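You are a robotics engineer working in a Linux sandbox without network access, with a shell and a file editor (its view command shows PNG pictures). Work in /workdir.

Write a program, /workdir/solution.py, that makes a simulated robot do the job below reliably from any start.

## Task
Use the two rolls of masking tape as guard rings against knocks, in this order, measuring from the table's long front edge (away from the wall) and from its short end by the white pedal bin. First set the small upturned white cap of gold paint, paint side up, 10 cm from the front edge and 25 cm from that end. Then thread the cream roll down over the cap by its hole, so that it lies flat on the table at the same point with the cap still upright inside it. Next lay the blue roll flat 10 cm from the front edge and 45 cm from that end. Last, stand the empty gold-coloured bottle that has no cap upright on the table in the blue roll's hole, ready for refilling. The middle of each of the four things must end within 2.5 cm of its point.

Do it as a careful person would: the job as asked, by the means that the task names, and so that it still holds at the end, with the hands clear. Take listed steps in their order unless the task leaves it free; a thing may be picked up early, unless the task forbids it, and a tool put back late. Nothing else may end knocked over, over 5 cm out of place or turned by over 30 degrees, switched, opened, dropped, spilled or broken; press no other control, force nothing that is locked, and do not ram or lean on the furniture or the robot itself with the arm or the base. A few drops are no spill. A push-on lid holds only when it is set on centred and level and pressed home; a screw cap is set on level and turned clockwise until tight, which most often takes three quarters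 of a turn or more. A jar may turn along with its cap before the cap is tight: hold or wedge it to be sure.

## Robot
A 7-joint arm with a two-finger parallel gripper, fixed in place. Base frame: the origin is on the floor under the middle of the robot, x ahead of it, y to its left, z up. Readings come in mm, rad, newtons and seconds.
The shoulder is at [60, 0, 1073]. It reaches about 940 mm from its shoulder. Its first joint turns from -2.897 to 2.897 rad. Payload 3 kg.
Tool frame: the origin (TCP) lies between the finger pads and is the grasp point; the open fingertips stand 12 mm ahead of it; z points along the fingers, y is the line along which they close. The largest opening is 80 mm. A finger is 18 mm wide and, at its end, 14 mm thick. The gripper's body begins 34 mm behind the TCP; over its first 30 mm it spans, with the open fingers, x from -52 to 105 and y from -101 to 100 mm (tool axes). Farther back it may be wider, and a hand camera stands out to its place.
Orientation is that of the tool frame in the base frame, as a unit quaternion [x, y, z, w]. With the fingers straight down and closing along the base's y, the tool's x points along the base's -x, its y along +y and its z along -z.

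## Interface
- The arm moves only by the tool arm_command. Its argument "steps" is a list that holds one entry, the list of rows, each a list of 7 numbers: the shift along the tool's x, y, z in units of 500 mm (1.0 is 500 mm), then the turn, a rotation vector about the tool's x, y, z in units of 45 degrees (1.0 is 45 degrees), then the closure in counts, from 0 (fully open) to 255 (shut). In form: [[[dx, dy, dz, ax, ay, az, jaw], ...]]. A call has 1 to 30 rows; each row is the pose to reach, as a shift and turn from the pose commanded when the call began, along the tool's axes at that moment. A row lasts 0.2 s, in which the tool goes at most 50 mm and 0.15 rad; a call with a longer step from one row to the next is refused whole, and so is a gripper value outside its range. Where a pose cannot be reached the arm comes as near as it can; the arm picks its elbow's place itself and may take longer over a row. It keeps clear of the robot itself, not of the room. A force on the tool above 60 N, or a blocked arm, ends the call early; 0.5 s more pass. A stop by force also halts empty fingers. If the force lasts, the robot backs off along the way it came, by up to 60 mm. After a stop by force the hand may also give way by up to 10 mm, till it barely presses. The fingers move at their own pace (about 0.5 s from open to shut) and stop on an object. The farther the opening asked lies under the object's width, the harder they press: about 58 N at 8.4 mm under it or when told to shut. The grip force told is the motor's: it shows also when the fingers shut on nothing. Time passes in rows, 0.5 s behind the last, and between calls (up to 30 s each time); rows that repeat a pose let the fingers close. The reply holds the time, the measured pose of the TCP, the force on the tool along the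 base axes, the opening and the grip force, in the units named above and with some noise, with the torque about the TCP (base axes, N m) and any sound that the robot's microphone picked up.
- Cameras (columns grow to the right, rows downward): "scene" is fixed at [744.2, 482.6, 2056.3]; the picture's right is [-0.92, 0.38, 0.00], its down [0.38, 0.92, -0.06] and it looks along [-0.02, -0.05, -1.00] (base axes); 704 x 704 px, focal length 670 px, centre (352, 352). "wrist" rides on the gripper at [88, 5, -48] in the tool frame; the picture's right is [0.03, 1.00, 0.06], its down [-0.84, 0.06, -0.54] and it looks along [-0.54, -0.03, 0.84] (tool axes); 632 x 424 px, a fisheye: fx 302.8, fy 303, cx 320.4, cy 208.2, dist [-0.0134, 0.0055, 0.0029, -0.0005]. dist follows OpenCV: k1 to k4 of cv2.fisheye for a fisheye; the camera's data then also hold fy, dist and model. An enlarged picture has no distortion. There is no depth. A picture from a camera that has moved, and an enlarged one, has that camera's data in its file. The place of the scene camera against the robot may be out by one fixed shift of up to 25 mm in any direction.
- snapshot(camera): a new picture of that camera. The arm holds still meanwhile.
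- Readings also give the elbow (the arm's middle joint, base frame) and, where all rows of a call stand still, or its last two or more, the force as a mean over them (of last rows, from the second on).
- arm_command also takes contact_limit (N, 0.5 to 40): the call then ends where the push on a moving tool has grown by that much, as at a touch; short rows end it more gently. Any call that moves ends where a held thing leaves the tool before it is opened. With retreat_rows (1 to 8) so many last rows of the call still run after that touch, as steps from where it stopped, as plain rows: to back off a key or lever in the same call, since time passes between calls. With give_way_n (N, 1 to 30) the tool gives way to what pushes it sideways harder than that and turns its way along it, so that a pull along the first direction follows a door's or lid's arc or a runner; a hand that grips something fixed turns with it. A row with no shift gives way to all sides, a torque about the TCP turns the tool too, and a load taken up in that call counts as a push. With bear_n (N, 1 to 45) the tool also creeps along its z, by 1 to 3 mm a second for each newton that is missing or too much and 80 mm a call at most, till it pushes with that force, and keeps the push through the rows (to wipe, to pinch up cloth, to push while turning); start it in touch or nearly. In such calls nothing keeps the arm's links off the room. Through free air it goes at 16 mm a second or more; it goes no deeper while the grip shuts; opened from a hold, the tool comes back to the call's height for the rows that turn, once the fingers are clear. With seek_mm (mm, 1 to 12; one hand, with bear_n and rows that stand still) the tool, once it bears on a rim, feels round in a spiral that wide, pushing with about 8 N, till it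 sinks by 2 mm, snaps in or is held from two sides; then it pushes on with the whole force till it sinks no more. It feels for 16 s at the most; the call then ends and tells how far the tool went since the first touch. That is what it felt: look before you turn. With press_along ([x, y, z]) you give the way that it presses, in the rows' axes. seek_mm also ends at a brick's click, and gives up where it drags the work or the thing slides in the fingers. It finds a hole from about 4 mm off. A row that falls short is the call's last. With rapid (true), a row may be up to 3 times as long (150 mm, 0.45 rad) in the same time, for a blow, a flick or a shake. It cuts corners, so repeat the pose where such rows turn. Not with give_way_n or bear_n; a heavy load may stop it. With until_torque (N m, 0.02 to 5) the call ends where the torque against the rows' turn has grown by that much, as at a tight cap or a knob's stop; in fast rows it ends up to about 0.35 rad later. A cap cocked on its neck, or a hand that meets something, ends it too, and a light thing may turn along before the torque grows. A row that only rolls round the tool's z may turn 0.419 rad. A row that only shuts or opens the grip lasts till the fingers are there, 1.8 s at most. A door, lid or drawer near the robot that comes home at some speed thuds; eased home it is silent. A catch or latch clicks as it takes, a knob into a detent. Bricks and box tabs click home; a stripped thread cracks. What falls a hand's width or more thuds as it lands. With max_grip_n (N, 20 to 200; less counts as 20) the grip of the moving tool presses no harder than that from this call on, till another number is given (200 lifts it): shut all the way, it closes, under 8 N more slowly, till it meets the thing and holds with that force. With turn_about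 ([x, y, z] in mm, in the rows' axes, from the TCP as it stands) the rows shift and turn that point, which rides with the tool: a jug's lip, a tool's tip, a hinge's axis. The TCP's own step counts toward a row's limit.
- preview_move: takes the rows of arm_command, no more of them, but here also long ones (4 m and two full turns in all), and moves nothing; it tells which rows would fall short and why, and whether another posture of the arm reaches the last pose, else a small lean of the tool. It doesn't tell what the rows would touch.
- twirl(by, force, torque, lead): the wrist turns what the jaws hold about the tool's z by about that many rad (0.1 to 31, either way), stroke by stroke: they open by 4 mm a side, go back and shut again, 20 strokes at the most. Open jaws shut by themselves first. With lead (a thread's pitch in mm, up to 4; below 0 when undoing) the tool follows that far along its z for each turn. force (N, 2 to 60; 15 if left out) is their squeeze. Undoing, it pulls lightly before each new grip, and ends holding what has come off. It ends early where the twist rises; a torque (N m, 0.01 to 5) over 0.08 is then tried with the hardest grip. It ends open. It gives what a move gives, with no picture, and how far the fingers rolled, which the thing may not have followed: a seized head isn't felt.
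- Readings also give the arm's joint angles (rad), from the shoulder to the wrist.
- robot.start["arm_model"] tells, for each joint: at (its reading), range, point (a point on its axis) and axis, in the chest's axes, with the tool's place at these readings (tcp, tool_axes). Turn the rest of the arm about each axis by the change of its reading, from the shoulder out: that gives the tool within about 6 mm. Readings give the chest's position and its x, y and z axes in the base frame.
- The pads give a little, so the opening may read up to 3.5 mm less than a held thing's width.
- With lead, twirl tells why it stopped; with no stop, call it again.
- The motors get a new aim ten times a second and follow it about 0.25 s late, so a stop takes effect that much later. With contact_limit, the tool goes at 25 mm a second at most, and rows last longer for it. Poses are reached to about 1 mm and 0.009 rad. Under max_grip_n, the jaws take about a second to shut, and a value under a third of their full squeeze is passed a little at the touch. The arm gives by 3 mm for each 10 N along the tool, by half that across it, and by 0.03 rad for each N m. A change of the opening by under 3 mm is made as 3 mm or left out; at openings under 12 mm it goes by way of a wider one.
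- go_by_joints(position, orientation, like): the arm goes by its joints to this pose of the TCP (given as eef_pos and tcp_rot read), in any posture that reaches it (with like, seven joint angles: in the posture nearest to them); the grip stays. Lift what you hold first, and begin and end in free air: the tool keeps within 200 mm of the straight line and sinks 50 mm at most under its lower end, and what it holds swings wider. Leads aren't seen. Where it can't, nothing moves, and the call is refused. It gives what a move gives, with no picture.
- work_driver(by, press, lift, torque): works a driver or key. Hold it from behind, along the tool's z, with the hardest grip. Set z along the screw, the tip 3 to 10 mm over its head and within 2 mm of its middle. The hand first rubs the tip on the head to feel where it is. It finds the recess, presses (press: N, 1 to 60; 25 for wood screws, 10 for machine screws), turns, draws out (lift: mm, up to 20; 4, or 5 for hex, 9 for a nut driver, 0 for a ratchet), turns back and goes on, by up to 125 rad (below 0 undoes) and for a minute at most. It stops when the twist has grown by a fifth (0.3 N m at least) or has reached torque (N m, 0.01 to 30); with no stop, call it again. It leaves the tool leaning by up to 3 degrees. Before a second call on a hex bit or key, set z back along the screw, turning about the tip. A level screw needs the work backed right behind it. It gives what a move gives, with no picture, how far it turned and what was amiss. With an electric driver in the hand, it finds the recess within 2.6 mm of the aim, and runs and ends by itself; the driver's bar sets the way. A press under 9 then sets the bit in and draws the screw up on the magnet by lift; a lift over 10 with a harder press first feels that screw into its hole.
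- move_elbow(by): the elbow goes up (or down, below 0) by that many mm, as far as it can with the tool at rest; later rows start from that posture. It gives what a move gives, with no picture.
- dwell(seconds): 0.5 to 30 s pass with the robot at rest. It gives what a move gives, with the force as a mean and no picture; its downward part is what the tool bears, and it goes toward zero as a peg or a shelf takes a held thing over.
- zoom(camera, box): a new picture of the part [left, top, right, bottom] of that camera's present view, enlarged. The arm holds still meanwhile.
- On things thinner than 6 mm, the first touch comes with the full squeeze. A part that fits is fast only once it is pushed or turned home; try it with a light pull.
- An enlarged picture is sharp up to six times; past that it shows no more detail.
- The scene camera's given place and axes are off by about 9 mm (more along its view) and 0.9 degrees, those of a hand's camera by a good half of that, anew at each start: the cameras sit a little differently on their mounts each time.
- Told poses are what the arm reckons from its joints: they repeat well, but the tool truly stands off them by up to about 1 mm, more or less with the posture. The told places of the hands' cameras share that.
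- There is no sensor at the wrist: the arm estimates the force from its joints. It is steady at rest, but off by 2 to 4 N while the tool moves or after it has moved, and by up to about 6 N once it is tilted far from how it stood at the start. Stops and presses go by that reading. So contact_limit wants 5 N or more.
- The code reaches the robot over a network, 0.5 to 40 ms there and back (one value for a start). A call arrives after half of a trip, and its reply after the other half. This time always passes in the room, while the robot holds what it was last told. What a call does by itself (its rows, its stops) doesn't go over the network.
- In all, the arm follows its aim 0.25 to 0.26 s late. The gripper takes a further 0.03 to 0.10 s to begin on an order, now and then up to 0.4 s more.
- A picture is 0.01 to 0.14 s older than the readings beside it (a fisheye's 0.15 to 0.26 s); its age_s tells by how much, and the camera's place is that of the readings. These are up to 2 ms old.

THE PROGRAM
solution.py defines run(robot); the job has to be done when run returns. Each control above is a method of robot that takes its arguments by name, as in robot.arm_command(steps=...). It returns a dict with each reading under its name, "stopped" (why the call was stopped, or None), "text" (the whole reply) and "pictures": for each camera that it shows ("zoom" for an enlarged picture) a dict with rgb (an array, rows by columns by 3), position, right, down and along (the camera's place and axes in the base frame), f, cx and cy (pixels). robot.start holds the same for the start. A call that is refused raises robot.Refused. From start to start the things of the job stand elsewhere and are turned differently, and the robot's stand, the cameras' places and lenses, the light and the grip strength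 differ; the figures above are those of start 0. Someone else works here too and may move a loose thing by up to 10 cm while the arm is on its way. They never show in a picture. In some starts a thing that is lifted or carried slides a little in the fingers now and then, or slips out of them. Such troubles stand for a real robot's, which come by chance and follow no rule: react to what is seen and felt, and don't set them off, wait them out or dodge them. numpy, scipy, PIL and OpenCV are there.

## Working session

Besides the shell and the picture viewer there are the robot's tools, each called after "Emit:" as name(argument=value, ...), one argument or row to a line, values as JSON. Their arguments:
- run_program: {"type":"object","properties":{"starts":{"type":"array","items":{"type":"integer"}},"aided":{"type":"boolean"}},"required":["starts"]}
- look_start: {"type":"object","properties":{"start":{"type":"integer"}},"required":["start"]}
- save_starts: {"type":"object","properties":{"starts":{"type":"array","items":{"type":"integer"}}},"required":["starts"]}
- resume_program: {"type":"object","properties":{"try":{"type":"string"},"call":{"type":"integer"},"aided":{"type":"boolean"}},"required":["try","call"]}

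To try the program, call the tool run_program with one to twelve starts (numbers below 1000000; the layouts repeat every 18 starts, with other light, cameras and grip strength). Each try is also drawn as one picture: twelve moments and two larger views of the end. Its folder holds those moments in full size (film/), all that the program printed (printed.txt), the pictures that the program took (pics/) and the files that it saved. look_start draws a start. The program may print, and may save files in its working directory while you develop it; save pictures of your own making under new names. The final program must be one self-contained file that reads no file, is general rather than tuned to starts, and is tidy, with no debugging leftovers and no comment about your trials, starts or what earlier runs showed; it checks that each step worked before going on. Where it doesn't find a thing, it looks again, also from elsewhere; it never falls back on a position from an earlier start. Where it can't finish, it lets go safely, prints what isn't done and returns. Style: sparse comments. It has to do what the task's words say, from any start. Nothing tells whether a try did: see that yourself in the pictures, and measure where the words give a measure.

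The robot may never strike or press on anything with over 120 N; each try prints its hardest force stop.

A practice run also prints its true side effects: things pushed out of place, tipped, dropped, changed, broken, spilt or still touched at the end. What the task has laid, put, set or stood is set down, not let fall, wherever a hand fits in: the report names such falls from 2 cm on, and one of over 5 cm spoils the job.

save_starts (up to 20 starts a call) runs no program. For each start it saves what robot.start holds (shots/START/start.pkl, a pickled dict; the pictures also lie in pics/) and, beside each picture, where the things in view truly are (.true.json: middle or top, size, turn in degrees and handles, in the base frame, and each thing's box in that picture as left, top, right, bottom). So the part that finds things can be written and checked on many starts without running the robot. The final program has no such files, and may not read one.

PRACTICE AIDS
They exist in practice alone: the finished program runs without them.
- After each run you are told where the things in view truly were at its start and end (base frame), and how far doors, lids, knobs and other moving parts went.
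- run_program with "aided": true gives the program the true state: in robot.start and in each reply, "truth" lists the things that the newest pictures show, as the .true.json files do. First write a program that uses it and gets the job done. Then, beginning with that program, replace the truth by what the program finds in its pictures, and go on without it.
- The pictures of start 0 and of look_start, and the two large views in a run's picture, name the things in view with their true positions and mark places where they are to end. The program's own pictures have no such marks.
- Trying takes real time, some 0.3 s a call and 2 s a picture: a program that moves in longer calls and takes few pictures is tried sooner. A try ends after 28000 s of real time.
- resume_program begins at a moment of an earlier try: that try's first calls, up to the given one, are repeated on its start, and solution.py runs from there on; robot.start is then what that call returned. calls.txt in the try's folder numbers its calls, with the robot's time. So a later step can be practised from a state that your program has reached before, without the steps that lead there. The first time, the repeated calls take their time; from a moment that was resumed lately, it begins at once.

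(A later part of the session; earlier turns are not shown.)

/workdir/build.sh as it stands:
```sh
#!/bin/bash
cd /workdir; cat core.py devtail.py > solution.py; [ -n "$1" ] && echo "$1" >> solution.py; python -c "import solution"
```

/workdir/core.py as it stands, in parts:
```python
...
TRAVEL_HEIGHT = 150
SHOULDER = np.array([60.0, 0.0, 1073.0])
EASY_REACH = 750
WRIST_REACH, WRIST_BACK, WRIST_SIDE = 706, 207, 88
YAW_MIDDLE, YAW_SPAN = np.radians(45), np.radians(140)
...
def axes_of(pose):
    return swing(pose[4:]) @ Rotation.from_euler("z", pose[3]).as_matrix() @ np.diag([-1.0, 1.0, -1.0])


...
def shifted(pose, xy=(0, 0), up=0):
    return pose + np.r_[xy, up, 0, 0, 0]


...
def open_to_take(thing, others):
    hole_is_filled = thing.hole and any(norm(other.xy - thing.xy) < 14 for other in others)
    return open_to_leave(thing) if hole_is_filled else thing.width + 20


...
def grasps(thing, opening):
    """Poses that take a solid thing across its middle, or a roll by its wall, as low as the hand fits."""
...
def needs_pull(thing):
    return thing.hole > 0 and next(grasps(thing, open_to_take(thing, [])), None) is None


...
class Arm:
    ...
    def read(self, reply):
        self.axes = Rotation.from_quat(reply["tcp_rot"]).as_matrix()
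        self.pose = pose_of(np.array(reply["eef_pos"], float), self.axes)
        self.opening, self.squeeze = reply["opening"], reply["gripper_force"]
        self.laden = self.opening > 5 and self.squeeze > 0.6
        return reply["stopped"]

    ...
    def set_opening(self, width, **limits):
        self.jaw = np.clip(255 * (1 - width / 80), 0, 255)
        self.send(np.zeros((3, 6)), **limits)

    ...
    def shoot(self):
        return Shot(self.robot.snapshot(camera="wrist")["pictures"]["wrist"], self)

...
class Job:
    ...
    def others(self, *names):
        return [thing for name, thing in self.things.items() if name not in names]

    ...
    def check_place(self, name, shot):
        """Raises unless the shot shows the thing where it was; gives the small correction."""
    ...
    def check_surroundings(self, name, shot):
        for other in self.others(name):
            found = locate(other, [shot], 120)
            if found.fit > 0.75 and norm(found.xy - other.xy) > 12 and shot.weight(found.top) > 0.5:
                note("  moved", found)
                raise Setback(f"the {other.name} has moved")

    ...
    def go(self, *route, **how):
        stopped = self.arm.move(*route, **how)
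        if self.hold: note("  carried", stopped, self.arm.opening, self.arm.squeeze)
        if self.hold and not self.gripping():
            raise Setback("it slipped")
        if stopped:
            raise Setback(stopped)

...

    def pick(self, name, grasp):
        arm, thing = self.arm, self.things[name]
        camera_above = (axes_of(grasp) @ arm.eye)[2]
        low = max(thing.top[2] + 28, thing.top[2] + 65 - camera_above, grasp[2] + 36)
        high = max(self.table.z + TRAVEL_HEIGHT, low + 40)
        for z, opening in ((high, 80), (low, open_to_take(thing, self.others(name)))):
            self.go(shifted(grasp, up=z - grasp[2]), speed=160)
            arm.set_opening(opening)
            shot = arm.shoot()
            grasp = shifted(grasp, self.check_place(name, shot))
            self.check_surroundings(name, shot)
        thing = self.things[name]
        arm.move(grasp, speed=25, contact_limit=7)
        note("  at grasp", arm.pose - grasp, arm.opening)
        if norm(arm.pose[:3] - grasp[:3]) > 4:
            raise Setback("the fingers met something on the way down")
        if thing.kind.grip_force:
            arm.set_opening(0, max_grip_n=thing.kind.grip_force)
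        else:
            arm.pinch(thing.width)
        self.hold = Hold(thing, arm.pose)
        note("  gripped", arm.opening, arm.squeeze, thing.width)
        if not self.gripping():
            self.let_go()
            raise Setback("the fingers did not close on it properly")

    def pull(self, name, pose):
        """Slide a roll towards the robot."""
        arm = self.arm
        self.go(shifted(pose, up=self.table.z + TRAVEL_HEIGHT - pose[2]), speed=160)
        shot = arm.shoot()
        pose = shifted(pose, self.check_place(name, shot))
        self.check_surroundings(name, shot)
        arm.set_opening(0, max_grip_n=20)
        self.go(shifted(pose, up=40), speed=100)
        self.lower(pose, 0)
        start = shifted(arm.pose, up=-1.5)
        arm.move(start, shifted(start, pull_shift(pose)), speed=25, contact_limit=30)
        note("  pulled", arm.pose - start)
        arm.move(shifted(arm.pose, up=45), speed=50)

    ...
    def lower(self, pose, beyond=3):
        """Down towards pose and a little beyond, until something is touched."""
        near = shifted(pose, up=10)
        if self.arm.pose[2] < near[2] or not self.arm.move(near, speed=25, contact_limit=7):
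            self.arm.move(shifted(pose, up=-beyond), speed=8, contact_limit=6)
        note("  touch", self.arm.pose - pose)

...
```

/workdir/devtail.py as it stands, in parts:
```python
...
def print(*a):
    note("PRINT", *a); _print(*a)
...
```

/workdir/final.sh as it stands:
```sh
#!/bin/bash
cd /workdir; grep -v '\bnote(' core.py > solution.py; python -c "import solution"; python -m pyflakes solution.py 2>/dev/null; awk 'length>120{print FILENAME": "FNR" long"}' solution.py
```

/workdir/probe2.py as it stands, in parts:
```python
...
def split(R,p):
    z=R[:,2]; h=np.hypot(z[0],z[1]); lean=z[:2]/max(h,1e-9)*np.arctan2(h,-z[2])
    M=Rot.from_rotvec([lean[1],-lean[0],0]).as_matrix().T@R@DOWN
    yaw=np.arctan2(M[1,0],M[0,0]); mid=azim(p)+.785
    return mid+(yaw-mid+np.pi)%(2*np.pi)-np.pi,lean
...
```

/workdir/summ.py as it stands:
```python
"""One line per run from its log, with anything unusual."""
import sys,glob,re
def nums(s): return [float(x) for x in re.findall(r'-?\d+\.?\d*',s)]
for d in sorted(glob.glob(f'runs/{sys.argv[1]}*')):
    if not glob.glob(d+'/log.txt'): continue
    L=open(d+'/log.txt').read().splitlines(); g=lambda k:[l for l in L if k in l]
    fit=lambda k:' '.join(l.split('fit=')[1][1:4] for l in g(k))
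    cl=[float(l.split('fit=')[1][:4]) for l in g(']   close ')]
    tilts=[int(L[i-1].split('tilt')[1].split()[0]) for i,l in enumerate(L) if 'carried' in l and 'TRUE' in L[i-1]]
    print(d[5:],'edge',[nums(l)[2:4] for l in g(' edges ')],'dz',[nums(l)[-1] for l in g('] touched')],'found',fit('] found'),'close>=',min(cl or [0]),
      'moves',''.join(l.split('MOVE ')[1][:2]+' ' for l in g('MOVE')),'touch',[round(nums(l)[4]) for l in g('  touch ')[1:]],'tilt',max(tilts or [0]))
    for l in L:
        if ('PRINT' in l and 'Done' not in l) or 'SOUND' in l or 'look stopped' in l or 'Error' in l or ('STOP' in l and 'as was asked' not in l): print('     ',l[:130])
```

```bash
cd /workdir && grep -v "  view" runs/033_start3/log.txt | head -75 | cut -c1-165
```

```text
[0 0]     TRUE cap [544. 460. 771.] tilt 0 tool [-200.1   64.9  220.6] ([33.0, 33.0, 19.0], [761.0, 780.0])
[0 0]     TRUE cream roll [163. 528. 774.] tilt 0 tool [180.9 132.9 217.6] ([117.0, 117.0, 26.0], [761.0, 787.0])
[0 0]     TRUE blue roll [757. 434. 774.] tilt 0 tool [-413.1   38.9  217.6] ([117.0, 117.0, 26.0], [761.0, 787.0])
[0 0]     TRUE bottle [384. 528. 809.] tilt 0 tool [-40.1 132.9 182.6] ([37.0, 37.0, 96.0], [761.0, 857.0])
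[0 1] hint blue roll [745.3 439.3 760. ] s=1.020 fit=0.90
[12 3] mount [-1.04  5.67 -5.72] [ 0.41 -0.03 -0.17] 772.57
[24 6] mount [-1.    5.    2.16] [ 0.34  0.01 -0.19] 764.87
[24 6] edges 3.21 6.93 2.45 -1.00 -13.00
[24 6] table [ 66.96 306.61] 360.45 764.87 [316.17 408.57 764.87] [516.16 410.14 764.87]
[24 7] found cap [544.16 458.44 764.87] s=1.000 fit=0.77
[24 9] found cream roll [163.46 526.84 764.87] s=1.022 fit=0.93
[24 11] found blue roll [756.86 433.44 764.87] s=1.022 fit=0.92
[24 12] found bottle [384.56 527.74 764.87] s=0.978 fit=0.82
[32 17] STOP stopped in row 11: the force on the tool changed by as much as was asked; the commanded pose now lies on the row's line, as far along as the tool got [0
[32 17]   touch [ 0.58  0.21 -3.37 -0.   -0.   -0.  ]
[34 17] touched 761.50 -3.37
[34 19] mount [-0.23  3.27  5.8 ] [ 0.33 -0.01 -0.18] 761.50
[34 19] sized cap [544.86 458.44 761.5 ] s=0.992 fit=0.71
[34 20] sized cream roll [163.46 526.14 761.5 ] s=1.022 fit=0.93
[34 21] sized blue roll [757.56 433.44 761.5 ] s=1.022 fit=0.92
[34 21] sized bottle [383.86 527.04 761.5 ] s=0.986 fit=0.80
[34 21] grasp cost blue roll 101.01
[37 21]   close blue roll [757.56 433.44 761.5 ] s=1.022 fit=0.97 [-0.7  2.1]
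[40 22]   close blue roll [757.56 432.74 761.5 ] s=1.022 fit=0.95 [ 0.  -0.7]
[41 22]   at grasp [ 0.41  0.07  0.01  0.   -0.    0.  ] 40.00
[42 22]     TRUE blue roll [759. 433. 775.] tilt 1 tool [  5.99 -46.74  20.02] 
[42 22]   gripped 21.10 36.90 19.42
[44 22] STOP stopped in row 4: the force on the tool changed by as much as was asked; the commanded pose now lies on the row's line, as far along as the tool got [1.
[44 22]   touch [ 0.4   0.3  10.06  0.    0.    0.  ]
[52 22] grasp cost blue roll 100.99
[55 22]   close blue roll [759.48 432.72 761.5 ] s=1.022 fit=0.97 [0.  0.7]
[58 23]   close blue roll [759.48 432.02 761.5 ] s=1.022 fit=0.95 [ 0.  -0.7]
[59 23]     TRUE blue roll [695. 389. 774.] tilt 0 tool [ 69.53 -13.08 -10.72] 
[59 23]   at grasp [-0.21  0.19  0.01 -0.    0.   -0.  ] 40.00
[60 23]   gripped 0.00 28.70 19.42
[69 26] tilt blue roll [695.82 388.92 761.5 ] s=1.022 fit=0.94 blue roll [695.82 388.22 762.38] s=1.022 fit=0.93 [-0.01  0.01]
[69 26] refound blue roll [695.82 388.92 761.5 ] s=1.022 fit=0.94
[71 26] grasp cost blue roll 96.51
[74 26]   close blue roll [695.12 388.92 761.5 ] s=1.022 fit=0.97 [-0.7  0. ]
[77 26]   close blue roll [694.42 388.92 761.5 ] s=1.022 fit=0.96 [-0.7  0. ]
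[78 26]   at grasp [-0.55  0.31 -0.12 -0.   -0.    0.  ] 40.00
[79 26]   gripped 19.60 37.10 19.42
[79 27]   route [ 0.  0. 25.  0.  0.  0.] [793.58 435.68 779.5    0.81   0.29   0.3 ]
[80 27] STOP stopped in row 4: the held thing left the tool; the commanded pose is now the measured one [1.3, -0.3, -0.2]
[80 27]     TRUE blue roll [692. 389. 774.] tilt 0 tool [ 12.84 -48.04  27.53] 
[80 27]   carried stopped in row 4: the held thing left the tool; the commanded pose is now the measured one 0.00 28.30
[87 27] grasp cost cap 6.78
[87 27] MOVE cap [545.56 458.44 777.     0.41   0.     0.  ] [316.17 408.57 761.5 ]
[90 27]   close cap [544.16 458.44 761.5 ] s=0.992 fit=0.96 [-1.4 -0. ]
[93 28]   close cap [543.46 458.44 761.5 ] s=0.992 fit=0.80 [-0.7  0. ]
[94 28]   at grasp [-0.26  0.46  0.2   0.01  0.    0.  ] 53.00
[95 28]   gripped 32.00 17.90 32.74
[95 28]   route [ 0.  0. 25.  0.  0.  0.] [315.9  409.04 777.2    0.41   0.     0.  ]
[96 28]     TRUE cap [544. 459. 795.] tilt 0 tool [-0.9  -0.42  6.7 ] 
[96 28]   carried None 32.00 17.40
[97 28]     TRUE cap [316. 409. 796.] tilt 0 tool [-0.21 -0.29  6.5 ] 
[97 28]   carried None 31.80 17.30
[99 28]     TRUE cap [317. 409. 780.] tilt 1 tool [-0.35 -0.28  7.  ] 
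[100 28] STOP stopped in row 10: the force on the tool changed by as much as was asked; the commanded pose now lies on the row's line, as far along as the tool got [
[100 28]     TRUE cap [317. 410. 771.] tilt 0 tool [-0.98  0.3   6.11] 
[100 28]   touch [ 0.3   0.26 -0.1  -0.    0.    0.  ]
[101 28]     TRUE cap [319. 406. 771.] tilt 0 tool [-1.21 -4.17  6.29] 
[110 30] grasp cost cream roll 21.96
[110 30] MOVE cream roll [162.53 479.   777.     3.12   0.     0.  ] [319.97 405.39 761.5 ]
[113 30]   close cream roll [163.46 528.24 761.5 ] s=1.022 fit=0.96 [0.  0.7]
[116 30]   close cream roll [164.16 527.54 761.5 ] s=1.022 fit=0.85 [ 0.7 -0.7]
[117 30]   at grasp [ 0.37 -0.1  -0.5  -0.    0.    0.  ] 39.80
[118 30]     TRUE cream roll [165. 527. 774.] tilt 0 tool [  0.44 -48.12   2.6 ] 
[118 30]   gripped 16.70 37.50 19.42
[118 30]   route [ 0.    0.   32.85  0.    0.    0.  ] [304.37 350.16 776.5    2.86   0.    -0.  ]
[119 30]     TRUE cream roll [165. 527. 807.] tilt 0 tool [  0.34 -48.12   2.6 ] 
[119 30]   carried None 16.70 37.50
[120 30]   slide 0.32
[121 30]     TRUE cream roll [319. 397. 806.] tilt 0 tool [  0.79 -48.82   2.39] 
[121 30]   carried None 16.70 37.50
```

```bash
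cd /workdir && python - <<'EOF'
import glob,re,numpy as np
def nums(s): return [float(x) for x in re.findall(r'-?\d+\.?\d*',s)]
dz=[];rows=[]
for f in sorted(glob.glob('runs/*/log.txt')):
    L=open(f).read().splitlines()
    for i,l in enumerate(L):
        if '] touched' in l: dz.append(nums(l)[-1])
        if 'MOVE blue roll' in l:
            p=nums(l.split('MOVE blue roll')[1])
            if len(p)<9: continue
            seg=[]
            for m in L[i+1:]:
                if 'MOVE' in m: break
                seg.append(m)
            g=[m for m in seg if 'gripped' in m]
            if not g: continue
            tl=[int(m.split('tilt')[1].split()[0]) for m in seg if 'TRUE blue' in m]
            pr=[m.split('roll:')[-1] for m in seg if 'PRINT Start' in m]
            d=np.hypot(p[0]-60,p[1]); lean=np.degrees(np.hypot(p[4],p[5]))
            rows.append((round(lean),f[5:-8],round(np.degrees(p[3]-np.arctan2(p[1],p[0]-60))),round(p[2]-p[8]),nums(g[0])[2],max(tl or [0]),pr))
print(len(dz),np.round(np.sort(dz)[[0,1,2,3,-4,-3,-2,-1]],1),np.std(dz))
print('lean<=6:',sum(r[0]<=6 for r in rows),'setbacks',sum(r[0]<=6 and bool(r[-1]) for r in rows))
for r in sorted(rows):
    if r[0]>6: print(r)
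EOF
sed -n 78,125p runs/028_start103/calls.txt | tr '\n' ';'
```

```text
86 [-3.4 -2.6 -1.9 -1.6  1.   1.   1.4  1.7] 0.8557227896338604
lean<=6: 71 setbacks 6
(9, '032_start5', 90, 21, 19.5, 9, [])
(12, '021_start4', 90, 22, 16.5, 10, [' it slipped.'])
(12, '033_start0', 90, 22, 19.1, 7, [])
(18, '005_start13', 90, 25, 18.6, 14, [])
(18, '005_start5', 90, 26, 19.9, 13, [])
(18, '006_start31', 90, 25, 17.9, 9, [' it slipped.'])
(18, '022_start13', 90, 25, 19.4, 16, [])
(18, '022_start5', 90, 26, 20.4, 13, [])
(18, '027_start49', 90, 26, 18.5, 14, [])
(18, '027_start59', 90, 26, 19.2, 17, [])
(24, '033_start1', 90, 28, 20.4, 18, [])
(24, '033_start2', 90, 28, 18.6, 18, [])
78 150.5 s arm_command;79 151.6 s arm_command;80 151.6 s snapshot;81 153.1 s arm_command;82 154.5 s arm_command;83 154.5 s snapshot;84 157.0 s arm_command;85 158.3 s arm_command;86 159.7 s arm_command;87 161.5 s arm_command;88 162.6 s arm_command;89 164.1 s arm_command;90 167.0 s arm_command;91 167.0 s snapshot;92 170.2 s arm_command;93 170.2 s snapshot;94 176.7 s arm_command;95 177.8 s arm_command;96 177.8 s snapshot;97 179.3 s arm_command;98 180.7 s arm_command;99 180.7 s snapshot;100 183.2 s arm_command;101 184.5 s arm_command;102 186.1 s arm_command;103 188.8 s arm_command;104 190.5 s arm_command;105 191.6 s arm_command;106 193.1 s arm_command;107 197.2 s arm_command;108 197.2 s snapshot;109 198.9 s arm_command;110 198.9 s snapshot;111 201.1 s arm_command;112 201.1 s snapshot;113 205.8 s arm_command;114 205.8 s snapshot;115 210.5 s arm_command;116 211.6 s arm_command;117 211.6 s snapshot;118 213.2 s arm_command;119 214.5 s arm_command;120 214.5 s snapshot;121 217.0 s arm_command;122 218.4 s arm_command;123 219.7 s arm_command;124 222.1 s arm_command;125 222.1 s snapshot;
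```

```bash
cd /workdir && python - <<'EOF'
s=open('core.py').read()
def rep(old,new):
    global s
    assert s.count(old)==1,(s.count(old),old)
    s=s.replace(old,new)

rep("""EASY_REACH = 750
""","""EASY_REACH, FIRM_GRIP_REACH = 750, 875
""")
rep('''    return thing.hole > 0 and next(grasps(thing, open_to_take(thing, [])), None) is None
''','''    return thing.hole > 0 and not thing.slope.any() and norm(thing.xy - SHOULDER[:2]) > FIRM_GRIP_REACH
''')
rep('''    def pick(self, name, grasp):
        arm, thing = self.arm, self.things[name]
        camera_above = (axes_of(grasp) @ arm.eye)[2]
        low = max(thing.top[2] + 28, thing.top[2] + 65 - camera_above, grasp[2] + 36)
        high = max(self.table.z + TRAVEL_HEIGHT, low + 40)
        for z, opening in ((high, 80), (low, open_to_take(thing, self.others(name)))):
            self.go(shifted(grasp, up=z - grasp[2]), speed=160)
            arm.set_opening(opening)
            shot = arm.shoot()
            grasp = shifted(grasp, self.check_place(name, shot))
            self.check_surroundings(name, shot)
        thing = self.things[name]
''','''    def approach(self, name, pose, opening):
        """Come down to just above pose, looking twice on the way. Gives the corrected pose."""
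        top = self.things[name].top[2]
        camera_above = (axes_of(pose) @ self.arm.eye)[2]
        low = max(top + 28, top + 65 - camera_above, pose[2] + 36)
        high = max(self.table.z + TRAVEL_HEIGHT, low + 40)
        for z, width in ((high, 80), (low, opening)):
            self.go(shifted(pose, up=z - pose[2]), speed=160)
            self.arm.set_opening(width)
            shot = self.arm.shoot()
            pose = shifted(pose, self.check_place(name, shot))
            self.check_surroundings(name, shot)
        return pose

    def pick(self, name, grasp):
        grasp = self.approach(name, grasp, open_to_take(self.things[name], self.others(name)))
        arm, thing = self.arm, self.things[name]
''')
rep('''        self.go(shifted(pose, up=self.table.z + TRAVEL_HEIGHT - pose[2]), speed=160)
        shot = arm.shoot()
        pose = shifted(pose, self.check_place(name, shot))
        self.check_surroundings(name, shot)
        arm.set_opening(0, max_grip_n=20)
        self.go(shifted(pose, up=40), speed=100)
        self.lower(pose, 0)
''','''        self.lower(self.approach(name, pose, 0), 0)
''')
open('core.py','w').write(s)
EOF
./build.sh && echo built
```

```text
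built
```

Emit:
run_program(
  starts=[5,13,23,31,59,103],
  aided=true,
)

```text
start 5: the program ran to its end; ended at 260 s after 141 calls; force stops 0; side effects: none; picture: runs/034_start5/film.png
truly, at the start (base frame, mm): upturned cap of gold paint middle [620.0, 351.0, 767.0], turned -44.0 degrees; bare front strip top [903.0, 419.0, 758.0], turned -2.0 degrees; masking tape middle [270.0, 502.0, 771.0], turned -162.0 degrees; masking tape middle [834.0, 435.0, 771.0], turned -63.0 degrees; empty uncapped paint bottle middle [567.0, 542.0, 806.0], turned 23.0 degrees; stubby yellow brush middle [241.0, 646.0, 764.0], turned -8.0 degrees; wooden stir stick middle [298.0, 602.0, 759.0], turned -21.0 degrees; fine black brush middle [282.0, 692.0, 761.0], turned -6.0 degrees; wide red brush middle [300.0, 752.0, 763.0], turned -6.0 degrees; sanding block middle [234.0, 870.0, 773.0], turned 129.0 degrees
truly, at the end (base frame, mm): upturned cap of gold paint middle [371.0, 409.0, 767.0], turned -44.0 degrees; bare front strip top [903.0, 419.0, 758.0], turned -2.0 degrees; masking tape middle [381.0, 405.0, 771.0], turned -160.0 degrees; masking tape middle [572.0, 403.0, 771.0], turned -66.0 degrees; empty uncapped paint bottle middle [572.0, 404.0, 806.0], turned 23.0 degrees; turntable plate middle [532.0, 668.0, 800.0], turned to 0.0 degrees (shut 0.0, open 360.0); turntable stand middle [532.0, 668.0, 775.0], turned 38.0 degrees; white mixing cup middle [699.0, 691.0, 774.0], turned 31.0 degrees; wooden stir stick middle [298.0, 602.0, 759.0], turned -21.0 degrees; gold paint bottle cap middle [681.0, 811.0, 850.0], turned 64.0 degrees; blue mixing cup middle [462.0, 788.0, 774.0], turned 26.0 degrees; fine black brush middle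 [282.0, 692.0, 761.0], turned -6.0 degrees; stubby yellow brush middle [241.0, 646.0, 764.0], turned -8.0 degrees; gold paint bottle middle [681.0, 811.0, 806.0], turned 64.0 degrees
truly, parts that move: turntable plate turns from 0 (shut) to 360 (open) degrees: 0 at the start, 0 to 0 on the way, 0 at the end
Done: the cap stands in the cream roll and the bottle in the blue roll, each at its point.

start 13: the program ran to its end; ended at 250 s after 143 calls; force stops 0; side effects: none; picture: runs/034_start13/film.png
truly, at the start (base frame, mm): upturned cap of gold paint middle [359.0, 472.0, 769.0], turned -43.0 degrees; bare front strip top [782.0, 520.0, 759.0], turned 5.0 degrees; masking tape middle [247.0, 552.0, 772.0], turned 31.0 degrees; masking tape middle [788.0, 516.0, 772.0], turned 168.0 degrees; empty uncapped paint bottle middle [349.0, 581.0, 807.0], turned 52.0 degrees
truly, at the end (base frame, mm): upturned cap of gold paint middle [254.0, 453.0, 769.0], turned -43.0 degrees; bare front strip top [782.0, 520.0, 759.0], turned 5.0 degrees; masking tape middle [248.0, 448.0, 772.0], turned 31.0 degrees; masking tape middle [455.0, 469.0, 772.0], turned 180.0 degrees; empty uncapped paint bottle middle [454.0, 471.0, 807.0], turned 52.0 degrees; white mixing cup middle [502.0, 690.0, 776.0], turned 61.0 degrees; turntable plate middle [382.0, 743.0, 802.0], turned to -0.0 degrees (shut 0.0, open 360.0); turntable stand middle [382.0, 743.0, 777.0], turned 47.0 degrees; gold paint bottle cap middle [498.0, 868.0, 852.0], turned 1.0 degrees; stubby yellow brush middle [132.0, 687.0, 766.0], turned 10.0 degrees; blue mixing cup middle [333.0, 843.0, 776.0], turned 28.0 degrees; gold paint bottle middle [498.0, 868.0, 808.0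], turned 1.0 degrees; wooden stir stick middle [87.0, 609.0, 760.0], turned -1.0 degrees
truly, parts that move: turntable plate turns from 0 (shut) to 360 (open) degrees: -0 at the start, -0 to -0 on the way, -0 at the end
Done: the cap stands in the cream roll and the bottle in the blue roll, each at its point.

start 23: the program ran to its end; ended at 255 s after 139 calls; force stops 0; side effects: none; picture: runs/034_start23/film.png
truly, at the start (base frame, mm): upturned cap of gold paint middle [620.0, 351.0, 767.0], turned -44.0 degrees; bare front strip top [903.0, 419.0, 758.0], turned -2.0 degrees; masking tape middle [270.0, 502.0, 771.0], turned -162.0 degrees; masking tape middle [834.0, 435.0, 771.0], turned -63.0 degrees; empty uncapped paint bottle middle [567.0, 542.0, 806.0], turned 23.0 degrees
truly, at the end (base frame, mm): upturned cap of gold paint middle [372.0, 410.0, 767.0], turned -44.0 degrees; bare front strip top [903.0, 419.0, 758.0], turned -2.0 degrees; masking tape middle [376.0, 402.0, 771.0], turned -147.0 degrees; masking tape middle [572.0, 402.0, 771.0], turned -65.0 degrees; empty uncapped paint bottle middle [571.0, 401.0, 806.0], turned 23.0 degrees; turntable plate middle [532.0, 668.0, 800.0], turned to 0.0 degrees (shut 0.0, open 360.0); turntable stand middle [532.0, 668.0, 775.0], turned 38.0 degrees; white mixing cup middle [699.0, 691.0, 774.0], turned 31.0 degrees; wooden stir stick middle [298.0, 602.0, 759.0], turned -21.0 degrees; gold paint bottle cap middle [681.0, 811.0, 850.0], turned 64.0 degrees; blue mixing cup middle [462.0, 788.0, 774.0], turned 26.0 degrees; fine black brush middle [282.0, 692.0, 761.0], turned -6.0 degrees; stubby yellow brush middle [241.0, 646.0, 764.0], turned -8.0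 degrees; gold paint bottle middle [681.0, 811.0, 806.0], turned 64.0 degrees
truly, parts that move: turntable plate turns from 0 (shut) to 360 (open) degrees: 0 at the start, 0 to 0 on the way, 0 at the end
Done: the cap stands in the cream roll and the bottle in the blue roll, each at its point.

start 31: the program ran to its end; ended at 308 s after 180 calls; force stops 0; side effects: none; picture: runs/034_start31/film.png
truly, at the start (base frame, mm): upturned cap of gold paint middle [359.0, 472.0, 769.0], turned -43.0 degrees; bare front strip top [782.0, 520.0, 759.0], turned 5.0 degrees; masking tape middle [247.0, 552.0, 772.0], turned 31.0 degrees; masking tape middle [788.0, 516.0, 772.0], turned 168.0 degrees; empty uncapped paint bottle middle [349.0, 581.0, 807.0], turned 52.0 degrees; wooden stir stick middle [87.0, 609.0, 760.0], turned -1.0 degrees; stubby yellow brush middle [132.0, 687.0, 766.0], turned 10.0 degrees
truly, at the end (base frame, mm): upturned cap of gold paint middle [255.0, 453.0, 769.0], turned -52.0 degrees; bare front strip top [782.0, 520.0, 759.0], turned 5.0 degrees; masking tape middle [248.0, 446.0, 772.0], turned 29.0 degrees; masking tape middle [454.0, 470.0, 772.0], turned 175.0 degrees; empty uncapped paint bottle middle [454.0, 470.0, 807.0], turned 52.0 degrees; white mixing cup middle [502.0, 690.0, 776.0], turned 61.0 degrees; turntable plate middle [382.0, 743.0, 802.0], turned to -0.0 degrees (shut 0.0, open 360.0); turntable stand middle [382.0, 743.0, 777.0], turned 47.0 degrees; gold paint bottle cap middle [498.0, 868.0, 852.0], turned 1.0 degrees; stubby yellow brush middle [132.0, 687.0, 766.0], turned 10.0 degrees; wooden stir stick middle [87.0, 609.0, 760.0], turned -1.0 degrees; blue mixing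 cup middle [333.0, 843.0, 776.0], turned 28.0 degrees; gold paint bottle middle [498.0, 868.0, 808.0], turned 1.0 degrees
truly, parts that move: turntable plate turns from 0 (shut) to 360 (open) degrees: -0 at the start, -0 to -0 on the way, -0 at the end
Starting again with the cream roll: the cream roll is not where it was.
Starting again with the blue roll: it met something on the way down.
Done: the cap stands in the cream roll and the bottle in the blue roll, each at its point.

start 59: the program ran to its end; ended at 246 s after 137 calls; force stops 0; side effects: none; picture: runs/034_start59/film.png
truly, at the start (base frame, mm): upturned cap of gold paint middle [620.0, 351.0, 767.0], turned -44.0 degrees; bare front strip top [903.0, 419.0, 758.0], turned -2.0 degrees; masking tape middle [270.0, 502.0, 771.0], turned -162.0 degrees; masking tape middle [835.0, 435.0, 771.0], turned -63.0 degrees; empty uncapped paint bottle middle [567.0, 542.0, 806.0], turned 23.0 degrees
truly, at the end (base frame, mm): upturned cap of gold paint middle [371.0, 409.0, 767.0], turned -44.0 degrees; bare front strip top [903.0, 419.0, 758.0], turned -2.0 degrees; masking tape middle [376.0, 400.0, 771.0], turned -158.0 degrees; masking tape middle [571.0, 404.0, 771.0], turned -67.0 degrees; empty uncapped paint bottle middle [572.0, 404.0, 806.0], turned 23.0 degrees; turntable plate middle [532.0, 668.0, 800.0], turned to 0.0 degrees (shut 0.0, open 360.0); turntable stand middle [532.0, 668.0, 775.0], turned 38.0 degrees; white mixing cup middle [699.0, 691.0, 774.0], turned 31.0 degrees; wooden stir stick middle [298.0, 602.0, 759.0], turned -21.0 degrees; gold paint bottle cap middle [682.0, 810.0, 850.0], turned 64.0 degrees; blue mixing cup middle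 [462.0, 788.0, 774.0], turned 26.0 degrees; fine black brush middle [282.0, 692.0, 761.0], turned -6.0 degrees; gold paint bottle middle [682.0, 810.0, 806.0], turned 64.0 degrees; stubby yellow brush middle [241.0, 646.0, 764.0], turned -8.0 degrees
truly, parts that move: turntable plate turns from 0 (shut) to 360 (open) degrees: 0 at the start, 0 to 0 on the way, 0 at the end
Done: the cap stands in the cream roll and the bottle in the blue roll, each at its point.

start 103: the program ran to its end; ended at 264 s after 152 calls; force stops 0; side effects: none; picture: runs/034_start103/film.png
truly, at the start (base frame, mm): upturned cap of gold paint middle [359.0, 472.0, 769.0], turned -43.0 degrees; bare front strip top [782.0, 520.0, 759.0], turned 5.0 degrees; masking tape middle [247.0, 552.0, 772.0], turned 31.0 degrees; masking tape middle [788.0, 516.0, 772.0], turned 168.0 degrees; empty uncapped paint bottle middle [349.0, 581.0, 807.0], turned 52.0 degrees; wooden stir stick middle [87.0, 609.0, 760.0], turned -1.0 degrees; turntable plate middle [382.0, 743.0, 802.0], turned to -0.0 degrees (shut 0.0, open 360.0); stubby yellow brush middle [132.0, 687.0, 766.0], turned 10.0 degrees; white mixing cup middle [502.0, 690.0, 776.0], turned 61.0 degrees; turntable stand middle [382.0, 743.0, 777.0], turned 47.0 degrees
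truly, at the end (base frame, mm): upturned cap of gold paint middle [255.0, 454.0, 769.0], turned -43.0 degrees; bare front strip top [782.0, 520.0, 759.0], turned 5.0 degrees; masking tape middle [252.0, 448.0, 772.0], turned 32.0 degrees; masking tape middle [455.0, 469.0, 772.0], turned 177.0 degrees; empty uncapped paint bottle middle [455.0, 468.0, 807.0], turned 52.0 degrees; white mixing cup middle [502.0, 690.0, 776.0], turned 61.0 degrees; turntable plate middle [382.0, 743.0, 802.0], turned to -0.0 degrees (shut 0.0, open 360.0); turntable stand middle [382.0, 743.0, 777.0], turned 47.0 degrees; gold paint bottle cap middle [498.0, 868.0, 852.0], turned 1.0 degrees; stubby yellow brush middle [132.0, 687.0, 766.0], turned 10.0 degrees; blue mixing cup middle [333.0, 843.0, 776.0], turned 28.0 degrees; gold paint bottle middle [498.0, 868.0, 808.0], turned 1.0 degrees; wooden stir stick middle [87.0, 609.0, 760.0], turned -1.0 degrees
truly, parts that move: turntable plate turns from 0 (shut) to 360 (open) degrees: -0 at the start, -0 to -0 on the way, -0 at the end
Starting again with the blue roll: it slipped.
Done: the cap stands in the cream roll and the bottle in the blue roll, each at its point.
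```

```bash
cd /workdir && python summ.py 034; grep -v "  view" runs/034_start31/log.txt | sed -n '/pull cost/,/MOVE bottle/p' | cut -c1-150; echo; grep -v "  view" runs/034_start103/log.txt | grep -B12 -A2 "it slipped" | cut -c1-150
```

```text
034_start103 edge [[4.29, 8.66]] dz [-0.94] found .83 .95 .93 .86 close>= 0.79 moves ca cr bl bl bl bo  touch [0, 0, 0, 0, 2] tilt 0
      [107 31] STOP stopped in row 15: the held thing left the tool; the commanded pose is now the measured one [0.3, -0.2, -1.8]
      [107 31] PRINT Starting again with the blue roll: it slipped.
034_start13 edge [[4.8, 9.12]] dz [-0.95] found .84 .94 .92 .83 close>= 0.8 moves ca cr bl bl bo  touch [0, 0, 0, 0, 0] tilt 1
034_start23 edge [[3.52, 8.6]] dz [0.31] found .82 .95 .93 .84 close>= 0.78 moves ca cr bl bl bo  touch [0, 0, 0, 0, 0] tilt 0
034_start31 edge [[2.92, 8.04]] dz [-0.36] found .79 .94 .92 .80 close>= 0.08 moves ca cr cr bl bl bl bo  touch [1, 0, 0, 20, 20, 0, 0] tilt 2
      [61 25] PRINT Starting again with the cream roll: the cream roll is not where it was.
      [129 35] PRINT Starting again with the blue roll: it met something on the way down.
034_start5 edge [[3.61, 6.7]] dz [1.77] found .64 .93 .91 .75 close>= 0.76 moves ca cr bl bl bo  touch [0, 0, 1, 0, 0] tilt 1
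034_start59 edge [[3.83, 8.61]] dz [-2.11] found .78 .94 .91 .81 close>= 0.78 moves ca cr bl bl bo  touch [0, 0, -1, 0, 0] tilt 0
[95 30] pull cost blue roll 22.00
[95 30] MOVE blue roll [770.21 505.09 792.86   3.76   0.64   0.46] [453.8  467.98 759.8 ]
[98 30]   close blue roll [787.2  515.98 759.8 ] s=1.022 fit=0.98 [ 0.7 -0.7]
[101 30]   close blue roll [787.2  515.28 759.8 ] s=1.022 fit=0.98 [ 0.  -0.7]
[103 30]   touch [-0.41  0.11  0.44 -0.01  0.   -0.  ]
[104 30]     TRUE blue roll [741. 480. 772.] tilt 0 tool [ 8.6   1.95 37.21] 
[104 30]   pulled [-57.1 -40.9   0.4   0.    0.    0. ]
[113 33] tilt blue roll [740.5  479.88 759.8 ] s=1.022 fit=0.93 blue roll [739.81 479.18 762.13] s=1.022 fit=0.90 [-0.04  0.  ]
[113 33] refound blue roll [740.5  479.88 759.8 ] s=1.022 fit=0.93
[117 34] grasp cost blue roll 4.79
[117 34] MOVE blue roll [696.58 459.22 775.3    2.01   0.     0.  ] [453.8  467.98 759.8 ]
[120 34]   close blue roll [740.5  479.88 759.8 ] s=1.022 fit=0.98 [0. 0.]
[123 34]   close blue roll [740.5  479.88 759.8 ] s=1.022 fit=0.94 [0. 0.]
[124 34]   at grasp [-0.38 -0.12  0.    0.    0.   -0.  ] 39.80
[125 34]     TRUE blue roll [741. 478. 772.] tilt 0 tool [  2.2  -48.67   3.3 ] 
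[125 34]   gripped 16.80 39.00 19.42
[125 35]   route [ 0.  0. 25.  0.  0.  0.] [416.29 436.42 775.3    2.28   0.     0.  ]
[126 35]     TRUE blue roll [741. 478. 797.] tilt 0 tool [  1.72 -48.35   3.17] 
[126 35]   carried None 16.80 38.80
[127 35]     TRUE blue roll [454. 466. 775.] tilt 2 tool [  1.68 -47.12  25.23] 
[127 35]   carried None 16.00 34.40
[129 35] STOP stopped in row 4: the force on the tool changed by as much as was asked; the commanded pose now lies on the row's line, as far along as 
[129 35]     TRUE blue roll [454. 467. 772.] tilt 0 tool [  1.57 -48.55  23.65] 
[129 35]   touch [-0.39  0.18 20.    0.    0.01  0.  ]
[129 35] PRINT Starting again with the blue roll: it met something on the way down.
[130 35] STOP stopped in row 2: the force on the tool changed by as much as was asked; the commanded pose now lies on the row's line, as far along as 
[130 35]   touch [ 0.    0.   20.25 -0.    0.    0.  ]
[138 36] grasp cost blue roll 2.35
[138 36] MOVE blue roll [501.37 466.8  775.3    1.57   0.     0.  ] [453.8  467.98 759.8 ]
[141 36]   close blue roll [453.52 466.17 759.8 ] s=1.022 fit=0.98 [ 0.7 -0.7]
[144 36]   close blue roll [453.52 466.17 759.8 ] s=1.022 fit=0.95 [0. 0.]
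[145 36]   at grasp [-0.67  0.7   0.1   0.   -0.01  0.  ] 39.40
[146 36]   gripped 19.10 36.60 19.42
[146 36]   route [ 0.  0. 25.  0.  0.  0.] [501.76 468.52 775.3    1.57   0.    -0.  ]
[147 36]     TRUE blue roll [453. 467. 797.] tilt 0 tool [-0.6  48.49  3.44] 
[147 36]   carried None 19.10 37.00
[148 36]   carried None 19.10 36.80
[150 37]     TRUE blue roll [454. 469. 782.] tilt 0 tool [-0.1 47.9  2.8] 
[151 37] STOP stopped in row 9: the force on the tool changed by as much as was asked; the commanded pose now lies on the row's line, as far along as 
[151 37]     TRUE blue roll [454. 470. 772.] tilt 0 tool [-1.1  48.18  3.77] 
[151 37]   touch [ 0.44  0.38  0.2   0.   -0.01  0.  ]
[159 38] grasp cost bottle 8.44
[159 38] MOVE bottle [348.8  580.68 824.26   1.81   0.     0.  ] [453.45 469.77 759.8 ]

[97 31] grasp cost blue roll 4.81
[97 31] MOVE blue roll [696.59 460.3  775.3    2.01   0.     0.  ] [455.09 469.11 759.8 ]
[100 31]   close blue roll [739.79 481.01 759.8 ] s=1.022 fit=0.98 [-0.7  0. ]
[103 31]   close blue roll [739.79 481.01 759.8 ] s=1.022 fit=0.94 [0. 0.]
[104 31]   at grasp [ 0.21  0.1   0.3  -0.   -0.01 -0.  ] 39.80
[105 31]   gripped 17.80 41.50 19.42
[105 31]   route [ 0.  0. 25.  0.  0.  0.] [418.21 437.88 775.7    2.27  -0.     0.  ]
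[106 31]     TRUE blue roll [740. 479. 797.] tilt 0 tool [  1.47 -48.06   2.98] 
[106 31]   carried None 17.80 41.80
[107 31] STOP stopped in row 15: the held thing left the tool; the commanded pose is now the measured one [0.3, -0.2, -1.8]
[107 31]     TRUE blue roll [459. 469. 772.] tilt 0 tool [  2.68 -50.55  28.48] 
[107 31]   carried stopped in row 15: the held thing left the tool; the commanded pose is now the measured one 0.00 31.80
[107 31] PRINT Starting again with the blue roll: it slipped.
[112 32] grasp cost blue roll 2.35
[112 32] MOVE blue roll [508.23 470.07 775.3    1.56   0.     0.  ] [455.09 469.11 759.8 ]
```

```bash
cd /workdir && cp core.py core_v5.py && ./final.sh; md5sum solution.py; grep -n "note\b\|truth\|open(\|pickle\|INJECT\|PUSH" solution.py; diff solution_final1.py solution.py
```

```text
1fd8168dd1b6f72a8bb6ca8c8e5e0df4  solution.py
25c25
< EASY_REACH = 750
---
> EASY_REACH, FIRM_GRIP_REACH = 750, 875
29a30
> PULL_LENGTH = 70
688a690,713
> def needs_pull(thing):
>     return thing.hole > 0 and not thing.slope.any() and norm(thing.xy - SHOULDER[:2]) > FIRM_GRIP_REACH
> 
> 
> def pull_shift(pose):
>     return PULL_LENGTH * unit(pose[3])
> 
> 
> def best_pull(roll, others, clutter):
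>     """Where shut fingers draw a far roll nearer: in its hole, or else on its near wall. None if nowhere."""
>     least, best = np.inf, None
>     for turn, back in itertools.product(np.radians((0, -10, -20, -30)), np.arange(20, roll.radius - 1, 2)):
>         out = bearing(roll.xy) + turn
>         pose = np.r_[roll.xy - back * unit(out), roll.top[2] + 7, out + np.pi, np.pi / 4 * unit(out)]
>         shift = pull_shift(pose)
>         if reachable(pose) and clutter.table.from_base(roll.xy + shift).min() > 30:
>             points = np.vstack([hand_points(pose, 0), roll.underside()])
>             points = np.vstack([points + np.r_[share * shift, 0] for share in (0, 0.25, 0.5, 0.75, 1)])
>             cost = crowding(points, others) + clutter.cost(points) + back
>             if cost < least:
>                 least, best = cost, pose
>     return best
> 
> 
966,968c991,997
<         thing = self.things[name]
<         grasp = best_grasp(thing, foot, self.others(name), self.clutter, self.failed_grasps)
<         if grasp is not None:
---
>         def plan(*without):
>             thing, others = self.things[name], self.others(name, *without)
>             if needs_pull(thing):
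>                 return best_pull(thing, others, self.clutter)
>             return best_grasp(thing, foot, others, self.clutter, self.failed_grasps)
> 
>         if (grasp := plan()) is not None:
973c1002
<                 if best_grasp(thing, foot, self.others(name, *blockers), self.clutter) is not None:
---
>                 if plan(*blockers) is not None:
1011,1014c1040,1044
<     def pick(self, name, grasp):
<         arm, thing = self.arm, self.things[name]
<         camera_above = (axes_of(grasp) @ arm.eye)[2]
<         low = max(thing.top[2] + 28, thing.top[2] + 65 - camera_above, grasp[2] + 36)
---
>     def approach(self, name, pose, opening):
>         """Come down to just above pose, looking twice on the way. Gives the corrected pose."""
>         top = self.things[name].top[2]
>         camera_above = (axes_of(pose) @ self.arm.eye)[2]
>         low = max(top + 28, top + 65 - camera_above, pose[2] + 36)
1016,1020c1046,1050
<         for z, opening in ((high, 80), (low, open_to_take(thing, self.others(name)))):
<             self.go(shifted(grasp, up=z - grasp[2]), speed=160)
<             arm.set_opening(opening)
<             shot = arm.shoot()
<             grasp = shifted(grasp, self.check_place(name, shot))
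---
>         for z, width in ((high, 80), (low, opening)):
>             self.go(shifted(pose, up=z - pose[2]), speed=160)
>             self.arm.set_opening(width)
>             shot = self.arm.shoot()
>             pose = shifted(pose, self.check_place(name, shot))
1022c1052,1056
<         thing = self.things[name]
---
>         return pose
> 
>     def pick(self, name, grasp):
>         grasp = self.approach(name, grasp, open_to_take(self.things[name], self.others(name)))
>         arm, thing = self.arm, self.things[name]
1034a1069,1076
>     def pull(self, name, pose):
>         """Slide a roll towards the robot."""
>         arm = self.arm
>         self.lower(self.approach(name, pose, 0), 0)
>         start = shifted(arm.pose, up=-1.5)
>         arm.move(start, shifted(start, pull_shift(pose)), speed=25, contact_limit=30)
>         arm.move(shifted(arm.pose, up=45), speed=50)
> 
1100,1103c1142,1148
<             self.pick(name, grasp)
<             self.place(foot)
<             if name == self.remaining()[0]:
<                 self.steps_done += 1
---
>             if needs_pull(self.things[name]):
>                 self.pull(name, grasp)
>             else:
>                 self.pick(name, grasp)
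>                 self.place(foot)
>                 if name == self.remaining()[0]:
>                     self.steps_done += 1
```

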